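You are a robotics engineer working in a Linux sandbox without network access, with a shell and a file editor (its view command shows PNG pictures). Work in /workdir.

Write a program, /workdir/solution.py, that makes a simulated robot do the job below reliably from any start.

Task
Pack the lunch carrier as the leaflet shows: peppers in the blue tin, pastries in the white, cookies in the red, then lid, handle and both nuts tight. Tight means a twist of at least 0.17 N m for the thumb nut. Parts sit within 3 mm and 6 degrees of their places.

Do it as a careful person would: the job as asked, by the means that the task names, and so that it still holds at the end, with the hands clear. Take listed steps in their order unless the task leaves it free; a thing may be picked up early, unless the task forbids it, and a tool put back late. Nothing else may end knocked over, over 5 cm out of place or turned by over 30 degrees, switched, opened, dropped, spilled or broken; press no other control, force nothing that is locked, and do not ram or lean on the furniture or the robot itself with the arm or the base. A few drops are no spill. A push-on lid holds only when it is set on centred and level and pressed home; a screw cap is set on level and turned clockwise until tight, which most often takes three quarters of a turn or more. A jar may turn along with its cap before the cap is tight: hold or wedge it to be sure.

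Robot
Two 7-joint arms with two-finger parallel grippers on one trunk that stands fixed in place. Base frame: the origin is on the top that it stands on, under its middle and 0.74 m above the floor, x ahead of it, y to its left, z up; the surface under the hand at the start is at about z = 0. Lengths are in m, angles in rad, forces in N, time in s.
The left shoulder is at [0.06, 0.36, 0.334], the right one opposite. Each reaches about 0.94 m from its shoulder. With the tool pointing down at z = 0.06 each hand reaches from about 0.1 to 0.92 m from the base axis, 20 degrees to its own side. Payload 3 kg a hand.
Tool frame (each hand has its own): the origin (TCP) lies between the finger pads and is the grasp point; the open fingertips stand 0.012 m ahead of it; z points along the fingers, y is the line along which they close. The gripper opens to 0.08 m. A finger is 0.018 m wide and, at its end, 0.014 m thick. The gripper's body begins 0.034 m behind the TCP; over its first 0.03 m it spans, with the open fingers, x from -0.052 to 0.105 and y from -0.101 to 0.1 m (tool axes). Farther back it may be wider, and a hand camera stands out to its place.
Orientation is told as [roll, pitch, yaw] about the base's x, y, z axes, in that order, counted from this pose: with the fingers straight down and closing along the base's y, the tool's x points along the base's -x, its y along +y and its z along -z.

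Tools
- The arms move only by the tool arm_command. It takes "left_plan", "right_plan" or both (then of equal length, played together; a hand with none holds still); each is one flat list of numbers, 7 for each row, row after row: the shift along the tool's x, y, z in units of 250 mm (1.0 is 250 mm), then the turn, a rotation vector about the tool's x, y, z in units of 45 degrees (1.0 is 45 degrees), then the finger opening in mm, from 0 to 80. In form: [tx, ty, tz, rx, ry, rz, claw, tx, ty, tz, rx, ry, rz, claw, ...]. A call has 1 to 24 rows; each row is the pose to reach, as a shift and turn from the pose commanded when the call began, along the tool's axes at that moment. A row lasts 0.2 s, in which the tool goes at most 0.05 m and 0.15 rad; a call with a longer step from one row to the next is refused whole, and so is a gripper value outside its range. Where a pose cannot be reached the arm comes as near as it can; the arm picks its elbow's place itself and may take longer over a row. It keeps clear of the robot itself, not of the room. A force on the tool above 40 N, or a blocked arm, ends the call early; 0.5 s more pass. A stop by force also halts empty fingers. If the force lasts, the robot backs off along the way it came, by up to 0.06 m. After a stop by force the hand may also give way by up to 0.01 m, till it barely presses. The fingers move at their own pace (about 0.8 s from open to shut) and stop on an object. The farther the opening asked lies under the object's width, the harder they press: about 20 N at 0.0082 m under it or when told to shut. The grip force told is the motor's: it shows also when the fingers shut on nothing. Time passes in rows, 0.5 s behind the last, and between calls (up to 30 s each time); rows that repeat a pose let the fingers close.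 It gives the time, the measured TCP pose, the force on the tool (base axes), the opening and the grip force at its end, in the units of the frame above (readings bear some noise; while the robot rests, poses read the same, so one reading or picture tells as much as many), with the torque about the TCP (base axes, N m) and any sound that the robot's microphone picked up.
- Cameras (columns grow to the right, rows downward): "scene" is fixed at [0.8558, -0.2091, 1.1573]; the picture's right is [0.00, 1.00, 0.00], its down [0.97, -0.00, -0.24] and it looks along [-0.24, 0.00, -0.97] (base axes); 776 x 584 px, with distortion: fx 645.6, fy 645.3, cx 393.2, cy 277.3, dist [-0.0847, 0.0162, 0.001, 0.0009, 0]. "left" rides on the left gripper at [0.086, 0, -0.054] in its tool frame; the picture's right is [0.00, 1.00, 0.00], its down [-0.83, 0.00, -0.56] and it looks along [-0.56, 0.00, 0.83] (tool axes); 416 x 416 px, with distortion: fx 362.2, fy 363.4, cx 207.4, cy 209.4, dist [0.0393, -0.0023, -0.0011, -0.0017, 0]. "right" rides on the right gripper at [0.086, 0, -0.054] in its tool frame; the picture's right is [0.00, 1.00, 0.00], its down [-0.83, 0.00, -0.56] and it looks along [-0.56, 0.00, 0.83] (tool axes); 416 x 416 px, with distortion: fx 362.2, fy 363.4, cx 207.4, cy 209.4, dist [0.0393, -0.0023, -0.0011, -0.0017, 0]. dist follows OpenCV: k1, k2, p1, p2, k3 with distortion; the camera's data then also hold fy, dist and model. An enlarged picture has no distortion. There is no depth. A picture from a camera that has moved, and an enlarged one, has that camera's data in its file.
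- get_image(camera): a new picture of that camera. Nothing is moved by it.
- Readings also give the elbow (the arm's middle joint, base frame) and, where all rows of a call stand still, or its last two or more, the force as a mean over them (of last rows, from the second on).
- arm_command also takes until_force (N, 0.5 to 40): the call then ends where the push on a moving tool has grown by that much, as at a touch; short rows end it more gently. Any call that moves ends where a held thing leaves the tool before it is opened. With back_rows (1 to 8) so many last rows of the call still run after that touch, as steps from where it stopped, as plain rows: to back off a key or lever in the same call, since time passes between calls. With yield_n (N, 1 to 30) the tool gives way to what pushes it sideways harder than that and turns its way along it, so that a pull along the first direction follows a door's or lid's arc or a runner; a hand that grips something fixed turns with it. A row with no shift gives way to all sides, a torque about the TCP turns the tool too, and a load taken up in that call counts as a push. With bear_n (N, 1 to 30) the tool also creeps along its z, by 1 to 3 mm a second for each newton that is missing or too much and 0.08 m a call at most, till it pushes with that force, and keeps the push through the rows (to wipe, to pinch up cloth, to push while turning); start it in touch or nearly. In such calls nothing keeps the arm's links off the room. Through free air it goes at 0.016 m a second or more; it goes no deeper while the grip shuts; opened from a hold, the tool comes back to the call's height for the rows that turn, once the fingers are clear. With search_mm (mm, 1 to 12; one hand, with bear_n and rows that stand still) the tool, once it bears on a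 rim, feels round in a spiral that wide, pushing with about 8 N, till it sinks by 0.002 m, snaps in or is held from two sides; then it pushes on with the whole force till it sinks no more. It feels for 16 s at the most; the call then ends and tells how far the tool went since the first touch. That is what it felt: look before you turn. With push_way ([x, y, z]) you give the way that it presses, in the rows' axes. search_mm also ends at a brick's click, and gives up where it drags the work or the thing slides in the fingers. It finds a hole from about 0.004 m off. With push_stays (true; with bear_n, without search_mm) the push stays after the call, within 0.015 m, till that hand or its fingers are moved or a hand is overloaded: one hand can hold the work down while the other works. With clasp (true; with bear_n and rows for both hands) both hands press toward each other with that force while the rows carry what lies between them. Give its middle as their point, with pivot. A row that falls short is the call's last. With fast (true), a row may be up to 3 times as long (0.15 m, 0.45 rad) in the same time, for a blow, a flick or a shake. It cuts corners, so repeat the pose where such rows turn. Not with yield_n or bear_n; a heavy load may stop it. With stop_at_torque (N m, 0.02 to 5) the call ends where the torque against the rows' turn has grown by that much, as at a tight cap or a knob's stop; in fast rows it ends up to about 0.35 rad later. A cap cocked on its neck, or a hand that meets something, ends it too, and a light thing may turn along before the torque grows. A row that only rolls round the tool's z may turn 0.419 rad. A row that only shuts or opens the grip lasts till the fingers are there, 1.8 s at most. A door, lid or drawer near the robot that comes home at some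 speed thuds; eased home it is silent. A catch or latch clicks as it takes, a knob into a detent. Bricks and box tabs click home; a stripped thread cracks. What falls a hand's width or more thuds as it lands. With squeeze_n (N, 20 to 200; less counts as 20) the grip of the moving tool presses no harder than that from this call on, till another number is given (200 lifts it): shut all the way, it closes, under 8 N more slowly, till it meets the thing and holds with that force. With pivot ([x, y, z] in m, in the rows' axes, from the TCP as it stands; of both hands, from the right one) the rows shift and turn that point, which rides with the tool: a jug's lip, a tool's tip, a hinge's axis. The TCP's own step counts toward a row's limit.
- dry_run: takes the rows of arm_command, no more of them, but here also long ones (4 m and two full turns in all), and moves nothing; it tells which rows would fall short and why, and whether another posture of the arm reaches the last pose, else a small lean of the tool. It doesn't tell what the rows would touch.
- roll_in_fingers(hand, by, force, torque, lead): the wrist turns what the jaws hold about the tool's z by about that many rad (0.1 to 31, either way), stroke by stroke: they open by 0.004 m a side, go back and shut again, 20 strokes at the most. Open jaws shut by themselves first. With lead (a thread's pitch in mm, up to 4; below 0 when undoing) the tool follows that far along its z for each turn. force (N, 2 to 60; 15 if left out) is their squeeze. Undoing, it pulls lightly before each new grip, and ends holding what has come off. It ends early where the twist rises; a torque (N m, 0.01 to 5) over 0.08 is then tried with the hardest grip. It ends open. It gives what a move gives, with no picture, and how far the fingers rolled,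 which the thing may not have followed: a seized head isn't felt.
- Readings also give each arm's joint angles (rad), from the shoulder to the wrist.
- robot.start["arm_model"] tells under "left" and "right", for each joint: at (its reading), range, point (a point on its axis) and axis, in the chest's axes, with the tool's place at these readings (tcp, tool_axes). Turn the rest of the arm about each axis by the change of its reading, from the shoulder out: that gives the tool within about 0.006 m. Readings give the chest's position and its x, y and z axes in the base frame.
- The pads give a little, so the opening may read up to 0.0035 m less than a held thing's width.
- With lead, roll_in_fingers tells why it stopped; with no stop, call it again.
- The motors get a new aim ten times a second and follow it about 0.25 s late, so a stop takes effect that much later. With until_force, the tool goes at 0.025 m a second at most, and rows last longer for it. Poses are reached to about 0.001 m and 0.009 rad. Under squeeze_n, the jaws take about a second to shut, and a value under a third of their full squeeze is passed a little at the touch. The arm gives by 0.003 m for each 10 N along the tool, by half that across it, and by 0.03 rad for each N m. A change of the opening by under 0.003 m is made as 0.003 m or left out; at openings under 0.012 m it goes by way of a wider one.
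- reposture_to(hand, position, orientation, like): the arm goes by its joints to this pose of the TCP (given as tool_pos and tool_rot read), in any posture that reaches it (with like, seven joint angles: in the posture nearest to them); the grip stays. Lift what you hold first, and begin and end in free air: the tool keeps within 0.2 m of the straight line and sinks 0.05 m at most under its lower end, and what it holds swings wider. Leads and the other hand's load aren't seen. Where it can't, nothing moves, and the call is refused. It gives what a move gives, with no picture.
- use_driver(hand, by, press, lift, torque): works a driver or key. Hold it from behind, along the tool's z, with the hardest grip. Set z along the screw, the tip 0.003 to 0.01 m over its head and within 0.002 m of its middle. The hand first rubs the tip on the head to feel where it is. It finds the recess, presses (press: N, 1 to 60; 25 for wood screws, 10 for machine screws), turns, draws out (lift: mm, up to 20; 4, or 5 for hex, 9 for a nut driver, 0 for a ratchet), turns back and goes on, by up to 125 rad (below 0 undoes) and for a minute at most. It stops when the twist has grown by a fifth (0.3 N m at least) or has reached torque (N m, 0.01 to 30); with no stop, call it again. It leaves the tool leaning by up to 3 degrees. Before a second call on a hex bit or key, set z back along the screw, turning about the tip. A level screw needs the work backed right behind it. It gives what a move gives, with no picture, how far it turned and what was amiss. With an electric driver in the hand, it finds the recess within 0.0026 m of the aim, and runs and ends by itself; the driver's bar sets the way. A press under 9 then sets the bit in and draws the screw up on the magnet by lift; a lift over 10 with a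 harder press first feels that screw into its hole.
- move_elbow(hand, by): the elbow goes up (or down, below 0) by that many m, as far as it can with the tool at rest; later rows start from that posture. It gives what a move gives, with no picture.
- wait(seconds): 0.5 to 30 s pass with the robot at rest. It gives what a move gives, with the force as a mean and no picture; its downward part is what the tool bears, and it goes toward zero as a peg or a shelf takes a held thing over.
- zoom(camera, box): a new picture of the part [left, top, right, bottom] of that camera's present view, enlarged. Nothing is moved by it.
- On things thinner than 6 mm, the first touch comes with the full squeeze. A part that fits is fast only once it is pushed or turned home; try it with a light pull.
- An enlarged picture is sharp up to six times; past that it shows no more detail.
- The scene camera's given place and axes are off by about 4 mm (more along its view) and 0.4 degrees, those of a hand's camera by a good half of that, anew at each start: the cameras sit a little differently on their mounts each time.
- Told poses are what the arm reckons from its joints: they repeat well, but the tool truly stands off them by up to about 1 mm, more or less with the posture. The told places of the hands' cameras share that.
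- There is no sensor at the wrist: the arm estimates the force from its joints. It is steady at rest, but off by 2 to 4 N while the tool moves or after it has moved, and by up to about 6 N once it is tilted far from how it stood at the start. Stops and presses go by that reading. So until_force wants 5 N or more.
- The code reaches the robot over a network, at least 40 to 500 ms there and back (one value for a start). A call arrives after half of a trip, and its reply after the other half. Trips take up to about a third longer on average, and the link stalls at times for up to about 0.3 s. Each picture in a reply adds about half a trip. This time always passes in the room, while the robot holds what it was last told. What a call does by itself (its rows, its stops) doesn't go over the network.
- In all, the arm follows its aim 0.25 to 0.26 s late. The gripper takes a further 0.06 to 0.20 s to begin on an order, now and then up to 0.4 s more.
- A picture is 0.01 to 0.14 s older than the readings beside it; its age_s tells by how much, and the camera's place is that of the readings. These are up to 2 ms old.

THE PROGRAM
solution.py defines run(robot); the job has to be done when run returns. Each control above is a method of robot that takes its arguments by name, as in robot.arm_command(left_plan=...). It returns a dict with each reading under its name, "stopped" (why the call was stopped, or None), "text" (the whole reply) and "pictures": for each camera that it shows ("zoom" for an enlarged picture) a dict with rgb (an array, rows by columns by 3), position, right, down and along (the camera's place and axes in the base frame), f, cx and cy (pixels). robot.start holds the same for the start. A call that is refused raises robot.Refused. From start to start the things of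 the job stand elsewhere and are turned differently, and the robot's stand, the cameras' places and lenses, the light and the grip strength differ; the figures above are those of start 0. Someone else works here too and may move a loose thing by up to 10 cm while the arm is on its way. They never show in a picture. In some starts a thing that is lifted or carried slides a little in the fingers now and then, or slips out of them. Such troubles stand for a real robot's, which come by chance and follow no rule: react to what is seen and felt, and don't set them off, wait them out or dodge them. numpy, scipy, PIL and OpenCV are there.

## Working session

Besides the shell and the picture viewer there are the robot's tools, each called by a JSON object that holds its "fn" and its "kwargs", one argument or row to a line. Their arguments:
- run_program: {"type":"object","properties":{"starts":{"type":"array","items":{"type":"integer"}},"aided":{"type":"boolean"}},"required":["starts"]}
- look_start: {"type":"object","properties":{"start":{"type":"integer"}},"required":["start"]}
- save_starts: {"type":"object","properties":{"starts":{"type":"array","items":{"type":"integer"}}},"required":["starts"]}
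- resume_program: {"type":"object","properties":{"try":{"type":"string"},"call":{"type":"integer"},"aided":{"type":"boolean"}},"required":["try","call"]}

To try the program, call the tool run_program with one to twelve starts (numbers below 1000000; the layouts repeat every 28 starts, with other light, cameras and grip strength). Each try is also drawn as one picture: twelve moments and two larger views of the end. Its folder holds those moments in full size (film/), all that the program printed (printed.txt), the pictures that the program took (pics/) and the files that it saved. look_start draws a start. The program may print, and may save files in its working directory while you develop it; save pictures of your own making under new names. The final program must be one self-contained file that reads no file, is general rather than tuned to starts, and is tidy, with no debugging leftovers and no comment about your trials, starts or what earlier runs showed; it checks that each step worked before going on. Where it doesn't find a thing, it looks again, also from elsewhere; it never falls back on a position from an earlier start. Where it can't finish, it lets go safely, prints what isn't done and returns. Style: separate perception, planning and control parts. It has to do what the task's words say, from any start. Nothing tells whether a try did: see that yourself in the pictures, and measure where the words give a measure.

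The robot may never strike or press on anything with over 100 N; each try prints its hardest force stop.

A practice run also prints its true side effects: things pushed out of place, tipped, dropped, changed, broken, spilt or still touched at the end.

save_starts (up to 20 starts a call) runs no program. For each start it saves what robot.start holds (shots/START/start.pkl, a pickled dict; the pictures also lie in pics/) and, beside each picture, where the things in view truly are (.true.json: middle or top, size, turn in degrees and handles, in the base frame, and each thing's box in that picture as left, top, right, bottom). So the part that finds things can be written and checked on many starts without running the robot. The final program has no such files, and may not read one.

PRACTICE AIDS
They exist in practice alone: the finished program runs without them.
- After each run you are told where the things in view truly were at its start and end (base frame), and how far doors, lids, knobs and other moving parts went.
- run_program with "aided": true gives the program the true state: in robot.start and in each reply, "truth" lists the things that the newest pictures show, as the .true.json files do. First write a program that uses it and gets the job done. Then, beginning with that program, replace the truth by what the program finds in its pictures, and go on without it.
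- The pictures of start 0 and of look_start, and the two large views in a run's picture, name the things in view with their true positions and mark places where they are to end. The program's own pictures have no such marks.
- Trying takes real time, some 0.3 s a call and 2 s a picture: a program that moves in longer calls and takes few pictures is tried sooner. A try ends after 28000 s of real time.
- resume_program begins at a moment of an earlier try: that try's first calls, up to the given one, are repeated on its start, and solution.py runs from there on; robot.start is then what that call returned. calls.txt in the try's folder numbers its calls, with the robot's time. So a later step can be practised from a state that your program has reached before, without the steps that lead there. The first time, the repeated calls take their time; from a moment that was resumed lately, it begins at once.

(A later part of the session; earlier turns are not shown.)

```bash
cd /workdir && ls && wc -l src/* dev/* && cat src/d_plan.py
```

```text
dev
pics
runs
shots
solution.py
src
start0
v
   358 src/a_geometry.py
   216 src/b_fit.py
   292 src/c_find.py
   334 src/d_plan.py
   385 src/e_control.py
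   174 src/f_job.py
    73 dev/base.py
    10 dev/build.py
    18 dev/e1.py
    22 dev/e2.py
    20 dev/e3.py
    36 dev/e4.py
    14 dev/e5.py
    41 dev/lib.py
    63 dev/mock.py
    12 dev/mont.py
     9 dev/t1.py
    23 dev/t10.py
    16 dev/t11.py
     8 dev/t12.py
    12 dev/t13.py
    29 dev/t2.py
   105 dev/t3.py
    22 dev/t4.py
    14 dev/t5.py
    25 dev/t6.py
     9 dev/t6b.py
    24 dev/t7.py
    23 dev/t8.py
    20 dev/t9.py
   117 dev/wrap.py
   126 dev/x1.py
    94 dev/x2.py
    67 dev/x3.py
    56 dev/x4.py
    12 dev/x5.py
  2879 total

# ======================================================================================================
# Planning: routes and viewpoints
# ======================================================================================================

ROW_SHIFT, ROW_TURN, ROW_ROLL = 0.045, 0.135, 0.4  # the most that a row may do
HEADROOM = 15 * MM


def attitude(heading, lean=0.0):
    """Tool axes for a hand whose camera faces along the heading; a positive lean swings the camera up."""
    return turn(Z, heading) @ turn(Y, lean) @ DOWN


def heading_of(tool):
    return Pose(R=tool.R @ DOWN).yaw


def bearing(vector):
    return float(np.arctan2(vector[1], vector[0]))


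def eye_pose(target, distance, heading, slant):
    """The tool pose from which the camera looks at the target, by `slant` off the vertical."""
    axes = attitude(heading, CAMERA_TILT - slant)
    return Pose(target - distance * axes @ CAMERA.R[:, 2] - axes @ CAMERA_AT, axes)


class Terrain:
    """The height of whatever stands on the table, with each thing widened by a margin."""
    LOW, HIGH = REACH_LOW - 0.15, REACH_HIGH + 0.15

    def __init__(self, bodies, margin):
        self.step = np.clip(margin / 3, 0.7 * MM, 4 * MM)
        self.heights = np.zeros(((self.HIGH - self.LOW) / self.step).astype(int), np.float32)
        for body in bodies:
            for solid in body.shape.solids:
                self.add(solid, body.pose, margin)

    def cells(self, points):
        return np.clip(((points[:, :2] - self.LOW) / self.step).round().astype(int), 0, np.array(self.heights.shape) - 1)

    def add(self, solid, pose, margin):
        points = pose(solid.points)
        first, last = self.cells(np.array([points.min(0) - margin, points.max(0) + margin]))
        window = np.s_[first[0]:last[0] + 1, first[1]:last[1] + 1]
        places = np.stack(np.mgrid[window], -1) * self.step + self.LOW - pose.p[:2]
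        normals = solid.planes[:, :3] @ pose.R.T
        slack = margin * np.hypot(normals[:, 0], normals[:, 1]) - solid.planes[:, 3] - places @ normals[:, :2].T
        upper = normals[:, 2] > -1e-4
        top = (slack[..., upper] / np.maximum(normals[upper, 2], 1e-4)).min(-1)
        covered = top >= (slack[..., ~upper] / normals[~upper, 2]).max(-1)
        if solid.floor is not None:
            top[np.linalg.norm(places, axis=-1) < TIN_INSIDE * MM - margin] = solid.floor * MM
        self.heights[window] = np.maximum(self.heights[window], np.where(covered, top + pose.p[2], 0))

    def gap(self, points):
        """How far the points may sink before one of them touches; below zero, how far they must rise."""
        return float((points[:, 2] - self.heights[tuple(self.cells(points).T)]).min())


def straight(start, *goals, pace=1.0):
    """Rows along straight lines through the goals."""
    route = []
    for goal in goals:
        distance, angle = start.gap(goal)
        count = int(max(distance / ROW_SHIFT, angle / ROW_TURN) / pace) + 1
        route += [start.toward(goal, (k + 1) / count) for k in range(count)]
        start = goal
    return route


def sweep(start, goal, swing, count):
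    """Poses from the start to the goal, with the heading swung by the given angle on the way."""
    unswung = goal.turned(turn(Z, -swing))
    return [start.toward(unswung, share).turned(turn(Z, swing * share)) for share in np.linspace(0, 1, count + 1)]


def transit(start, goal, swing, terrain, hull):
    """Rows from the start to the goal that take the points `hull(pose)` over the terrain, and no higher."""
    distance, angle = start.gap(goal.turned(turn(Z, -swing)))
    poses = sweep(start, goal, swing, int(max(distance / 0.02, (angle + abs(swing)) / 0.12)) + 1)
    needed = np.array([pose.p[2] + max(0, HEADROOM - terrain.gap(hull(pose))) for pose in poses])
    needed = np.maximum(needed, np.maximum(np.r_[needed[1:], 0], np.r_[0, needed[:-1]]) - 5 * MM)
    apart = np.abs(np.arange(len(poses))[:, None] - np.arange(len(poses)))
    needed = (needed - apart * 0.025).max(1)
    heights = np.minimum(np.maximum.accumulate(needed), np.maximum.accumulate(needed[::-1])[::-1])
    raised = [Pose((*pose.p[:2], height), pose.R) for pose, height in zip(poses, heights)]
    route, fine = [start], straight(start, *raised, goal, pace=0.2)
    for pose, following in zip(fine, fine[1:]):
        distance, angle = route[-1].gap(following)
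        if distance > ROW_SHIFT or angle > ROW_TURN:
            route.append(pose)
    return route[1:] + [goal]


def watch_posts(frame, side):
    """Two poses from which the hand of a side (1 is left, -1 right) can watch the other one work on the carrier."""
    return [eye_pose(frame.pose.p + Z * ROD_TOP * MM, 0.42, -side * heading * DEG, 60 * DEG) for heading in (60, 120)]


# ======================================================================================================
# Planning: the places on the carrier, and grips
# ======================================================================================================

SEATS = {'blue tin': 4.5, 'white tin': 55.5, 'red tin': 94.5, 'lid': 125.0, 'handle': 151.0, 'nut': 154.8}
THREAD_START = 160.0
QUADRANTS = [(22.5, 22.5), (-22.5, -22.5), (-22.5, 22.5), (22.5, -22.5)]
FILLINGS = {  # each tin's food, and the places in it
    'blue tin': ('pepper', QUADRANTS),
    'white tin': ('pastry', [(27.5, 0), (-27.5, 0)]),
    'red tin': ('cookie', QUADRANTS),
}
FOODS = [food for food, _ in FILLINGS.values()]
HEADINGS = np.arange(0, 360, 15) * DEG
FOOD_YAWS = np.array([0, -10, 10, -20, 20, -30, 30]) * DEG
STROKE = 110 * DEG  # how far the fingers can turn a nut beside the handle


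@dataclass
class Place:
    """Where a part belongs, in millimetres over the frame or over the topmost tin, and its possible yaws there."""
    kind: str
    spot: tuple
    yaws: tuple
    on_tin: bool = False

    def base(self, table):
        return table.top if self.on_tin else table.frame

    def poses(self, table):
        return [self.base(table).pose @ Pose(np.array(self.spot) * MM, turn(Z, yaw)) for yaw in self.yaws]

    def rest(self, table):
        """The height at which the part stops when it is lowered; a nut stops where the thread begins."""
        return THREAD_START * MM if self.kind == 'nut' else self.poses(table)[0].p[2]

    def entry(self, table):
        """The height of the part's base at which it meets the rods, or the lid its tin."""
        if self.kind == 'lid':
            return self.rest(table) + TIN_FOOT * MM
        return (ROD_TOP - TIN_HEIGHT.get(self.kind, LUG_BOTTOM) + LUG_BOTTOM) * MM

    def nearest(self, table, pose):
        return min(self.poses(table), key=lambda target: target.gap(pose)[1])

    def error(self, table, body):
        """How far a body is from this place, and by what angle."""
        target = self.nearest(table, body.pose)
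        angle = body.pose.tilt if body.shape.round else target.gap(body.pose)[1]
        return np.linalg.norm(target(body.shape.centre) - body.centre), angle


def leaflet_order():
    """All places, in the order in which the leaflet fills them. A food's x points to the middle of its tin."""
    both_ways, places = (0, np.pi), []
    for tin, (food, spots) in FILLINGS.items():
        places.append(Place(tin, (0, 0, SEATS[tin]), both_ways))
        places += [Place(food, (x, y, TIN_FLOOR), bearing((-x, -y)) + FOOD_YAWS, on_tin=True) for x, y in spots]
    places.append(Place('lid', (0, 0, SEATS['lid'] - SEATS['red tin']), HEADINGS, on_tin=True))
    places.append(Place('handle', (0, 0, SEATS['handle']), both_ways))
    return places + [Place('nut', (side * ROD_X, 0, SEATS['nut']), both_ways) for side in SIDES]


@dataclass
class Hold:
    """How a part is held, in millimetres and degrees."""
    width: float
    claw: float  # the opening to ask for; food is soft or brittle, and is barely squeezed
    height: float  # of the TCP over the part's base
    inset: float = 0.0  # of the TCP toward the tin's middle, so that the fingertips clear its wall
    lean: float = 0.0  # of the hand toward the tin's middle, so that it clears the rods


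HOLDS = {
    'pepper': Hold(39, 35, 33, 6.2, 13), 'pastry': Hold(50, 47, 21, 7, 6), 'cookie': Hold(40, 37, 16.5, 6, 6),
    'nut': Hold(24.6, 0, 15.5), 'lid': Hold(25.4, 0, 27), 'handle': Hold(15.5, 0, 36.2),
    **{name: Hold(8, 0, height - 5) for name, height in TIN_HEIGHT.items()},
}
FOOD_DROP = 24 * MM  # the most that food may fall into its place, where the fingers can't follow it down


@dataclass
class Grip:
    """The tool's pose in a part's frame, the part's width there, and how much less this grip is liked."""
    pose: Pose
    width: float
    cost: float = 0.0
    play: float = 13 * MM

    @property
    def wide(self):
        """The opening on the way to the part."""
        return min(self.width + self.play, 80 * MM)

    @property
    def slack(self):
        """The opening that just lets go of the part."""
        return self.width + 2.7 * MM


def usual_grips(kind):
    """The grips by which a part is put into the carrier; for round parts, those at one heading."""
    hold = HOLDS[kind]
    point, width = Z * hold.height * MM, hold.width * MM
    if kind in TIN_HEIGHT:
        wall = (TIN_INSIDE + TIN_OUTSIDE) / 2 * MM * Y
        return [Grip(Pose(point + side * wall, attitude(heading)), width) for side in SIDES for heading in (0, np.pi)]
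    if kind == 'handle':
        return [Grip(Pose(point, turn(X, roll * DEG) @ attitude(heading)), width, abs(roll) / 8)
                for roll in (0, -12, 12, -24, 24) for heading in (0, np.pi)]
    if kind in FOODS:
        point, lean = point + X * hold.inset * MM, hold.lean * DEG
        return [Grip(Pose(point, attitude(heading, sign * lean)), width, flipped + cramped, play * MM)
                for heading, sign, flipped in ((0, 1, 0), (np.pi, -1, 2)) for play, cramped in ((13, 0), (4, 9))]
    return [Grip(Pose(point, DOWN), width)]


def righting_grips(body):
    """Grips that close along the level axis about which a fallen part must turn to stand."""
    height, width = (24, 72) if body.kind == 'handle' else (HOLDS[body.kind].height * 0.73, HOLDS[body.kind].width)
    up = body.pose.R.T @ Z
    away = turn(Z, np.sign(up[1]) * np.pi / 2 if body.kind == 'handle' else bearing(up))
    leans = np.arange(0, body.pose.tilt + 2 * DEG, 4 * DEG)
    return [Grip(Pose(away @ (raised, 0, height + along) * MM, away @ turn(Y, lean) @ turn(Z, flip) @ DOWN),
                 width * MM, raised / 4)
            for lean, flip, (along, raised) in itertools.product(leans, (0, np.pi), ((0, 0), (3, 3), (6, 7)))]


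def cramped_grips(body):
    """Slanted, shallow and narrow variants of the plain grips, good enough to move a part out of a tight corner."""
    if body.fallen:
        plain = [grip for grip in righting_grips(body) if not grip.cost]
        plain = sorted(plain, key=lambda grip: (body.pose.R @ grip.pose.R)[2, 2])[:2]
    elif body.kind in TIN_HEIGHT:
        plain = [Grip(Pose(R=turn(Z, angle * DEG)) @ grip.pose, grip.width, abs(angle) / 30)
                 for grip in usual_grips(body.kind) for angle in (0, -45, 45)]
    else:
        hold = HOLDS[body.kind]
        plain = [Grip(Pose(Z * hold.height * MM, attitude(heading)), hold.width * MM)
                 for heading in (0, np.pi)[:1 if body.shape.round else 2]]
    variants = itertools.product(plain, (0, -16, 16, -32, 32), (0, -4, 4), (0, 3, 5.8), (13, 5))
    return [Grip(grip.pose @ Pose(np.array([aside, 0, -back]) * MM, turn(Y, lean * DEG)), grip.width,
                 grip.cost + abs(lean) / 16 + abs(aside) / 4 + back + (13 - play) / 4, play * MM)
            for grip, lean, aside, back, play in variants]


class Room:
    """Judges how much room the hand has among some bodies when it comes straight down."""
    MARGINS, COSTS, CLEARANCE = (7 * MM, 4 * MM, 2 * MM), (0.0, 1.5, 5.0), 1.2 * MM

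    def __init__(self, bodies):
        self.terrains = [Terrain(bodies, margin) for margin in self.MARGINS]

    def cost(self, points):
        """Nothing for ample room, more for less, and infinity where the points don't fit."""
        fits = (cost for cost, terrain in zip(self.COSTS, self.terrains) if terrain.gap(points) > self.CLEARANCE)
        return next(fits, np.inf)

    def rise(self, points):
        """How far the points must rise to fit."""
        return max(0.0, self.CLEARANCE - self.terrains[-1].gap(points))


@dataclass
class Transfer:
    """One way to move a part: with which arm and grip, from where, and to where."""
    arm: object
    grip: Grip
    origin: Pose
    target: Pose

    @property
    def pick(self):
        return self.origin @ self.grip.pose

    @property
    def release(self):
        return self.target @ self.grip.pose


def transfers(arms, body, grips, targets, others, drop=0.0):
    """The ways to bring a body to a target, or to at most `drop` over it, that leave room for the hand. Best first."""
    room, own = Room(others), Room([body])
    origins = [body.pose.spun(angle) for angle in HEADINGS] if body.shape.round and not body.fallen else [body.pose]
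    swings = (-STROKE / 2, STROKE / 2) if body.kind == 'nut' else (0,)

    def picks(arm, grip):
        for origin in origins:
            tool = origin @ grip.pose
            hull = arm.hull(tool, grip.wide)
            cost = room.cost(hull) + own.cost(hull) + arm.strain(tool)
            if cost < np.inf:
                yield 8 * arms.index(arm) + grip.cost + cost + arm.duration(arm.tool, tool), origin

    def releases(arm, grip):
        for number, target in enumerate(targets):
            tool = target @ grip.pose
            hull = arm.hull(tool, grip.slack)
            rise = room.rise(hull)
            if rise <= drop:
                cost = room.cost(hull + Z * (rise + 1e-4)) + max(arm.strain(tool.spun(swing)) for swing in swings)
                yield cost + rise / (4 * MM) + (0.4 * number if drop else 0), target

    starts = [(arm, grip, list(picks(arm, grip))) for arm in arms for grip in grips]
    starts = sorted((start for start in starts if start[2]), key=lambda start: min(cost for cost, _ in start[2]))
    whole = ((arm, grip, firsts, list(releases(arm, grip))) for arm, grip, firsts in starts)
    ways = []
    for arm, grip, firsts, seconds in itertools.islice((entry for entry in whole if entry[3]), 24):
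        for (first, origin), (second, target) in itertools.product(firsts, seconds):
            way = Transfer(arm, grip, origin, target)
            ways.append((first + second + arm.duration(way.pick, way.release), way))
    return [way for cost, way in sorted(ways, key=lambda entry: entry[0]) if cost < np.inf]


def release_pose(arm, target, carrier):
    """The tool pose at which to let go of food: as deep as the opened fingers fit, if need be a little off the wall."""
    terrain, options = Terrain(carrier, 1.5 * MM), []
    for inward in (0, 0.6 * MM, 1.2 * MM):
        tool = arm.bringing(target @ Pose(X * inward))
        rise = max(0, -terrain.gap(arm.hull(tool, arm.transfer.grip.slack))) + Room.CLEARANCE
        options.append((rise + 4 * inward, tool.raised(rise)))
    return min(options, key=lambda option: option[0])[1]


def free_spots(table, body, radius):
    """Points on the mats where the body would have nothing within the radius, the roomiest first."""
    spots = np.vstack([mat.pose(corners(*(np.linspace(-reach, reach, 7) for reach in
                                          (mat.shape.solids[0].points.max(0)[:2] - radius) / MM), (MAT_TOP,)))
                       for mat in table.mats])
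    skins = np.vstack([other.skin[::5, :2] for other in table.bodies(but=body) if other not in table.mats])
    room = np.array([np.linalg.norm(skins - spot[:2], axis=1).min() for spot in spots])
    return [spots[k] for k in np.argsort(-room) if room[k] > radius + 15 * MM]
```

```bash
cd /workdir && cat src/a_geometry.py
```

```text
"""Pack the lunch carrier in the order that its leaflet shows.

The file has five parts: geometry (poses and the shapes of the parts and of the hand), perception
(pictures to poses), planning (poses to grips), control (grips to arm commands) and the job itself.
Lengths are in metres and angles in radians; the tables of shapes are written in millimetres.
"""
import itertools
from dataclasses import dataclass
from functools import cached_property, lru_cache

import cv2
import numpy as np
from scipy.linalg import block_diag
from scipy.spatial import ConvexHull
from scipy.spatial.transform import Rotation

# ======================================================================================================
# Geometry
# ======================================================================================================

MM = 0.001
DEG = np.pi / 180
X, Y, Z = np.eye(3)
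DOWN = np.diag([-1.0, 1.0, -1.0])  # the tool's axes with the fingers straight down


def turn(axis, angle=1.0):
    return Rotation.from_rotvec(np.asarray(axis, float) * angle).as_matrix()


def turn_vector(rotation):
    return Rotation.from_matrix(rotation).as_rotvec()


def unit(vector):
    return vector / np.maximum(np.linalg.norm(vector, axis=-1, keepdims=True), 1e-12)


def wrap(angle, period=2 * np.pi):
    return (angle + period / 2) % period - period / 2


def angle_between(a, b):
    return float(np.arccos(np.clip(unit(a) @ unit(b), -1, 1)))


def shortest_turn(a, b):
    """The rotation that takes direction a to direction b."""
    axis = np.cross(a, b)
    return turn(unit(axis) if np.linalg.norm(axis) > 1e-9 else X, angle_between(a, b))


class Pose:
    """A rigid placement: position p and rotation R."""

    def __init__(self, p=(0.0, 0.0, 0.0), R=None):
        self.p = np.array(p, float)
        self.R = np.eye(3) if R is None else np.array(R, float)

    def __matmul__(self, other):
        return Pose(self.p + self.R @ other.p, self.R @ other.R)

    def __call__(self, points):
        return np.asarray(points) @ self.R.T + self.p

    def inverse(self):
        return Pose(-self.R.T @ self.p, self.R.T)

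    def shifted(self, shift):
        return Pose(self.p + shift, self.R)

    def raised(self, height):
        return self.shifted(Z * height)

    def turned(self, rotation):
        return Pose(self.p, rotation @ self.R)

    def spun(self, angle):
        """Turned about its own z."""
        return Pose(self.p, self.R @ turn(Z, angle))

    def toward(self, other, share):
        swing = turn_vector(self.R.T @ other.R)
        return Pose(self.p + share * (other.p - self.p), self.R @ turn(swing, share))

    def gap(self, other):
        """Distance and angle to another pose."""
        return np.linalg.norm(other.p - self.p), np.linalg.norm(turn_vector(self.R.T @ other.R))

    def levelled(self, z):
        """Standing flat at a height."""
        return Pose((*self.p[:2], z), turn(Z, self.yaw))

    @property
    def yaw(self):
        return float(np.arctan2(self.R[1, 0] - self.R[0, 1], self.R[0, 0] + self.R[1, 1]))

    @property
    def tilt(self):
        return angle_between(self.R[:, 2], Z)


def circle(radius, z, x=0.0, count=48):
    a = np.linspace(0, 2 * np.pi, count, endpoint=False)
    return np.c_[x + radius * np.cos(a), radius * np.sin(a), np.full(count, float(z))] * MM


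class Solid:
    """A convex piece. With a floor it is a cup, open at its top: what lies inside is seen through the opening."""

    def __init__(self, points, coarse=None, floor=None, drawn=True, paint=None):
        self.points = np.asarray(points)
        planes = ConvexHull(self.points if coarse is None else coarse).equations
        self.planes = np.unique(planes.round(5), axis=0)
        self.middle = (self.points.min(0) + self.points.max(0)) / 2
        self.radius = np.linalg.norm(self.points - self.middle, axis=1).max()
        self.floor, self.drawn, self.paint = floor, drawn, paint

    def distance(self, points):
        """A lower bound of each point's distance from the piece; negative inside."""
        return (points @ self.planes[:, :3].T + self.planes[:, 3]).max(1)

    @cached_property
    def skin(self):
        """Points all over the surface; of a cup, round the inside of its rim too and not over its opening."""
        spacing = 4 * MM if self.radius < 0.15 else 12 * MM
        spans = [np.linspace(a, b, int((b - a) / spacing) + 2) for a, b in zip(self.points.min(0), self.points.max(0))]
        grid = np.stack(np.meshgrid(*spans), -1).reshape(-1, 3)
        heights = grid @ self.planes[:, :3].T + self.planes[:, 3]
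        depth = heights.max(1, keepdims=True)
        points = (grid - depth * self.planes[heights.argmax(1), :3])[np.abs(depth[:, 0]) < spacing / 2]
        points = np.vstack([points, self.points[::1 + len(self.points) // 100]])
        if self.floor is not None:
            rim = circle(TIN_INSIDE, self.points[:, 2].max() / MM, count=120)
            points = np.vstack([points[np.hypot(points[:, 0], points[:, 1]) > TIN_INSIDE * MM], rim])
        return points

    def hides(self, points, eye, margin):
        """Which points are hidden from the eye by the piece, grown by the margin."""
        rays = unit(eye - points)
        near = np.linalg.norm(np.cross(self.middle - points, rays), axis=1) < self.radius + abs(margin)
        hidden = np.zeros(len(points), bool)
        if near.any():
            height = points[near] @ self.planes[:, :3].T + self.planes[:, 3] - margin
            rate = rays[near] @ self.planes[:, :3].T
            reach = -height / np.where(np.abs(rate) < 1e-9, 1e-9, rate)
            enter = np.where(rate < -1e-9, reach, 0.0).max(1)
            exits = np.where(rate >= -1e-9, reach, np.inf)
            leave = np.minimum(exits.min(1), np.linalg.norm(eye - points[near], axis=1))
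            through = enter < leave
            if self.floor is not None:
                by_the_top = self.planes[exits.argmin(1), 2] > 0.99
                rim = points[near] + rays[near] * leave[:, None]
                in_opening = np.hypot(rim[:, 0], rim[:, 1]) < TIN_INSIDE * MM
                through &= ~(by_the_top & in_opening & (np.hypot(points[near, 0], points[near, 1]) < TIN_OUTSIDE * MM))
            hidden[near] = through
        return hidden


def lathe(profile, x=0.0, **options):
    """A convex solid of revolution from (radius, z) pairs."""
    facets = 32 if max(r for r, _ in profile) > 40 else 16
    return Solid(np.vstack([circle(r, z, x, 64) for r, z in profile]),
                 np.vstack([circle(r, z, x, facets) for r, z in profile]), **options)


def corners(xs, ys, zs):
    return np.array(list(itertools.product(xs, ys, zs)), float) * MM


def ring(radius, z, x=0.0):
    """A round edge as points and their tangents."""
    points = circle(radius, z, x, int(np.clip(radius * 2.5, 16, 72)))
    return points, unit(np.roll(points, -1, 0) - np.roll(points, 1, 0))


def line(start, end, count):
    start, end = np.array(start) * MM, np.array(end) * MM
    shares = (np.arange(count)[:, None] + 0.5) / count
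    return start + shares * (end - start), np.tile(unit(end - start), (count, 1))


@dataclass
class Shape:
    """What a part looks like: convex pieces, whose outlines show, and sharp edges."""
    solids: list
    edges: list
    centre: np.ndarray
    radius: float
    round: bool = True
    foot: float = 0.0  # the radius, in millimetres, of a base that is not drawn

    @cached_property
    def skin(self):
        return np.vstack([solid.skin for solid in self.solids])


ROD_X, ROD_TOP = 70.0, 165.0
TIN_OUTSIDE, TIN_INSIDE, TIN_FOOT, TIN_FLOOR, DIVIDER_TOP = 57.0, 54.6, 5.0, 3.0, 14.8
TIN_HEIGHT = {'blue tin': 56.0, 'white tin': 44.0, 'red tin': 36.0}
LUG_TOP, LUG_BOTTOM = 10.0, 16.0  # below the tin's rim
MAT_TOP = 8.0
SIDES = (-1, 1)


def tin_shape(height, crossed, paint):
    solids = [lathe([(TIN_OUTSIDE, TIN_FOOT), (TIN_OUTSIDE, height - 0.2)], floor=TIN_FLOOR, paint=paint),
              Solid(corners((-1.4, 1.4), (-53, 53), (TIN_FLOOR, DIVIDER_TOP)), drawn=False)]
    if crossed:
        solids.append(Solid(corners((-53, 53), (-1.4, 1.4), (TIN_FLOOR, DIVIDER_TOP)), drawn=False))
    edges = [ring(TIN_OUTSIDE, height - 0.2)]
    for side in SIDES:
        solids.append(lathe([(9, height - LUG_BOTTOM), (9, height - LUG_TOP)], side * ROD_X))
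        edges += [ring(radius, height - LUG_TOP, side * ROD_X) for radius in (3.8, 8.8)]
    return Shape(solids, edges, np.array([0, 0, height - 10]) * MM, 80 * MM, round=False, foot=53)


def frame_shape():
    solids = [lathe([(57, 0), (57, 9.3)], floor=4.5, paint='pale')]
    for side in SIDES:
        solids.append(Solid(corners((side * 56, side * 79.5), (-8.75, 8.75), (0, 4))))
        solids.append(lathe([(3, 8), (3, ROD_TOP - 1.5), (2, ROD_TOP)], side * ROD_X))
    return Shape(solids, [ring(57, 9.3)], np.array([0, 0, 75]) * MM, 115 * MM, round=False)


def lid_shape():
    solids = [lathe([(57, 5), (57, 7), (40, 11), (12, 13)], paint='red'),
              lathe([(12.7, 17), (12.7, 25.5), (12.3, 26)], paint='steel')]
    return Shape(solids, [ring(12.5, 26)], np.array([0, 0, 12]) * MM, 58 * MM, foot=53)


def handle_shape():
    grip = np.vstack([circle(r, x, count=16) for r, x in ((6, -25.7), (7.75, -13), (7.75, 13), (6, 25.7))])
    solids = [Solid(corners((-63.5, 63.5), (-10, 10), (0, 3.8)), paint='steel'),
              Solid(grip @ turn(Y, np.pi / 2).T + Z * 36.2 * MM, paint='wood')]
    edges = []
    for side in SIDES:
        solids.append(lathe([(9, 0), (9, 3.8)], side * ROD_X))
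        solids.append(lathe([(2, 4), (2, 32)], side * 34))
        edges.append(ring(3.7, 3.8, side * ROD_X))
    return Shape(solids, edges, np.array([0, 0, 14]) * MM, 80 * MM, round=False)


def round_shape(profiles, paints, edges=()):
    solids = [lathe(profile, paint=paint) for profile, paint in zip(profiles, paints)]
    top = max(z for profile in profiles for _, z in profile)
    radius = max(np.hypot(r, z - top / 2) for profile in profiles for r, z in profile)
    return Shape(solids, [ring(r, z) for r, z in edges], Z * top / 2 * MM, radius * MM)


def mat_shape(depth, width):
    solid = Solid(corners((-depth / 2, depth / 2), (-width / 2, width / 2), (0, MAT_TOP)), paint='pale')
    return Shape([solid], [], solid.middle, solid.radius, round=False)


def leaflet_shape():
    """A tent card, with the origin at the middle of its front foot."""
    tent = Solid(np.vstack([corners((0, -226), (-215, 215), (0,)), corners((-113,), (-215, 215), (300,))]),
                 drawn=False, paint='paper')
    edges = [line((0, -215, 0), (0, 215, 0), 60)] + [line((0, 215 * side, 0), (-57, 215 * side, 150), 20) for side in SIDES]
    return Shape([tent], edges, np.array([-25, 0, 20]) * MM, tent.radius, round=False)


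SHAPES = {
    'frame': frame_shape(),
    'lid': lid_shape(),
    'handle': handle_shape(),
    'blue tin': tin_shape(TIN_HEIGHT['blue tin'], True, 'blue'),
    'white tin': tin_shape(TIN_HEIGHT['white tin'], False, 'pale'),
    'red tin': tin_shape(TIN_HEIGHT['red tin'], True, 'red'),
    'pepper': round_shape([[(11, 0), (18.2, 6), (19.6, 27), (15.75, 37)], [(13.6, 37), (12, 40), (4, 41.4)]],
                          ['green', 'red']),
    'pastry': round_shape([[(21, 0), (25, 4.25), (25, 15.5), (22.5, 19), (15, 21.2)]], ['baked']),
    'cookie': round_shape([[(16, 0), (20, 4), (20, 10.5), (16, 16), (6, 19.5)], [(4.5, 19), (4, 21), (1, 22)]],
                          ['baked', None]),
    'nut': round_shape([[(12.3, 0), (12.3, 12)]], ['brass'], [(12.2, 12), (3.2, 12)]),
    'food mat': mat_shape(300, 330),
    'tin mat': mat_shape(300, 370),
    'leaflet': leaflet_shape(),
}
FIXTURES = ('food mat', 'tin mat', 'leaflet')
FALLEN_TILT = {'pepper': 86 * DEG, 'handle': 94 * DEG}  # how the parts that can fall over come to lie
PARTS = {'blue tin': 1, 'pepper': 4, 'white tin': 1, 'pastry': 2, 'red tin': 1, 'cookie': 4, 'lid': 1, 'handle': 1, 'nut': 2}


@dataclass(eq=False)
class Body:
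    """A part at a pose."""
    kind: str
    pose: Pose
    quality: float = 0.0
    shape: Shape = None

    def __post_init__(self):
        self.shape = self.shape or SHAPES[self.kind]

    @property
    def centre(self):
        return self.pose(self.shape.centre)

    @property
    def skin(self):
        return self.pose(self.shape.skin)

    @property
    def fallen(self):
        return self.pose.tilt > 50 * DEG

    def distance(self, points):
        local = self.pose.inverse()(np.atleast_2d(points))
        return np.min([solid.distance(local) for solid in self.shape.solids], axis=0)

    def at(self, pose):
        return Body(self.kind, pose, self.quality, self.shape)


# The hand in its tool frame: z along the fingers, y along their travel.
FINGER_TIP = 12 * MM
CAMERA_AT = np.array([86, 0, -54]) * MM
CAMERA_TILT = np.arctan2(0.563, 0.8264)
CAMERA = Pose(CAMERA_AT, turn(Y, -CAMERA_TILT) @ turn(Z, np.pi / 2))  # columns: right, down, along
FINGER = [Solid(corners((-9, 9), (0, 14.5), (12, -6))),
          Solid(np.vstack([corners((-9.5, 9.5), (4, 15.5), (-5,)), corners((-10.5, 10.5), (8, 22), (-16,)),
                           corners((-10.5, 10.5), (10, 27.5), (-26, -34))]))]
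CAMERA_HOUSING = Solid(CAMERA(corners((-14, 14), (-14, 14), (-27, -1))))
HAND = [
    Solid(np.vstack([corners((-19, 19), (-102, 102), (-34,)), corners((-21, 21), (-102, 102), (-106,)),
                     corners((-32, 32), (-18, 18), (-92, -106))])),
    Solid(corners((-53, -28), (-17, 17), (-41, -78))),
    Solid(np.vstack([corners((28,), (-6, 6), (-85, -98)), corners((90,), (-6, 6), (-60, -73))])),
    lathe([(45, -106), (45, -165), (52, -190), (52, -290)]),
    Solid(corners((-26, 26), (-102, 102), (-106, -148))),
    CAMERA_HOUSING,
]
WRIST_BACK, WRIST_OFFSET = 207 * MM, 88 * MM  # the forearm's end: behind the TCP, and off the tool's axis
UPPER_ARM, FOREARM = 0.327, 0.393
LINK_BALL = np.vstack([circle(60 * np.sin(a), -60 * np.cos(a), count=24) for a in np.linspace(0.1, np.pi / 2, 6)])


def elbow_between(shoulder, wrist):
    """Where the elbow is when it points up."""
    span = min(np.linalg.norm(wrist - shoulder), UPPER_ARM + FOREARM)
    along, way = (span ** 2 + UPPER_ARM ** 2 - FOREARM ** 2) / (2 * span), unit(wrist - shoulder)
    return shoulder + along * way + np.sqrt(max(UPPER_ARM ** 2 - along ** 2, 0)) * unit(Z - way[2] * way)


def hand_pieces(tool, opening):
    """The hand's convex pieces, each with its pose."""
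    places = [tool @ Pose(side * opening / 2 * Y, np.diag([side, side, 1.0])) for side in SIDES]
    return list(itertools.product(FINGER, places)) + [(piece, tool) for piece in HAND]


@lru_cache(maxsize=32)
def hand_skin(opening):
    """Points all over the hand, in its tool frame."""
    return np.vstack([pose(piece.skin) for piece, pose in hand_pieces(Pose(), opening)])
```

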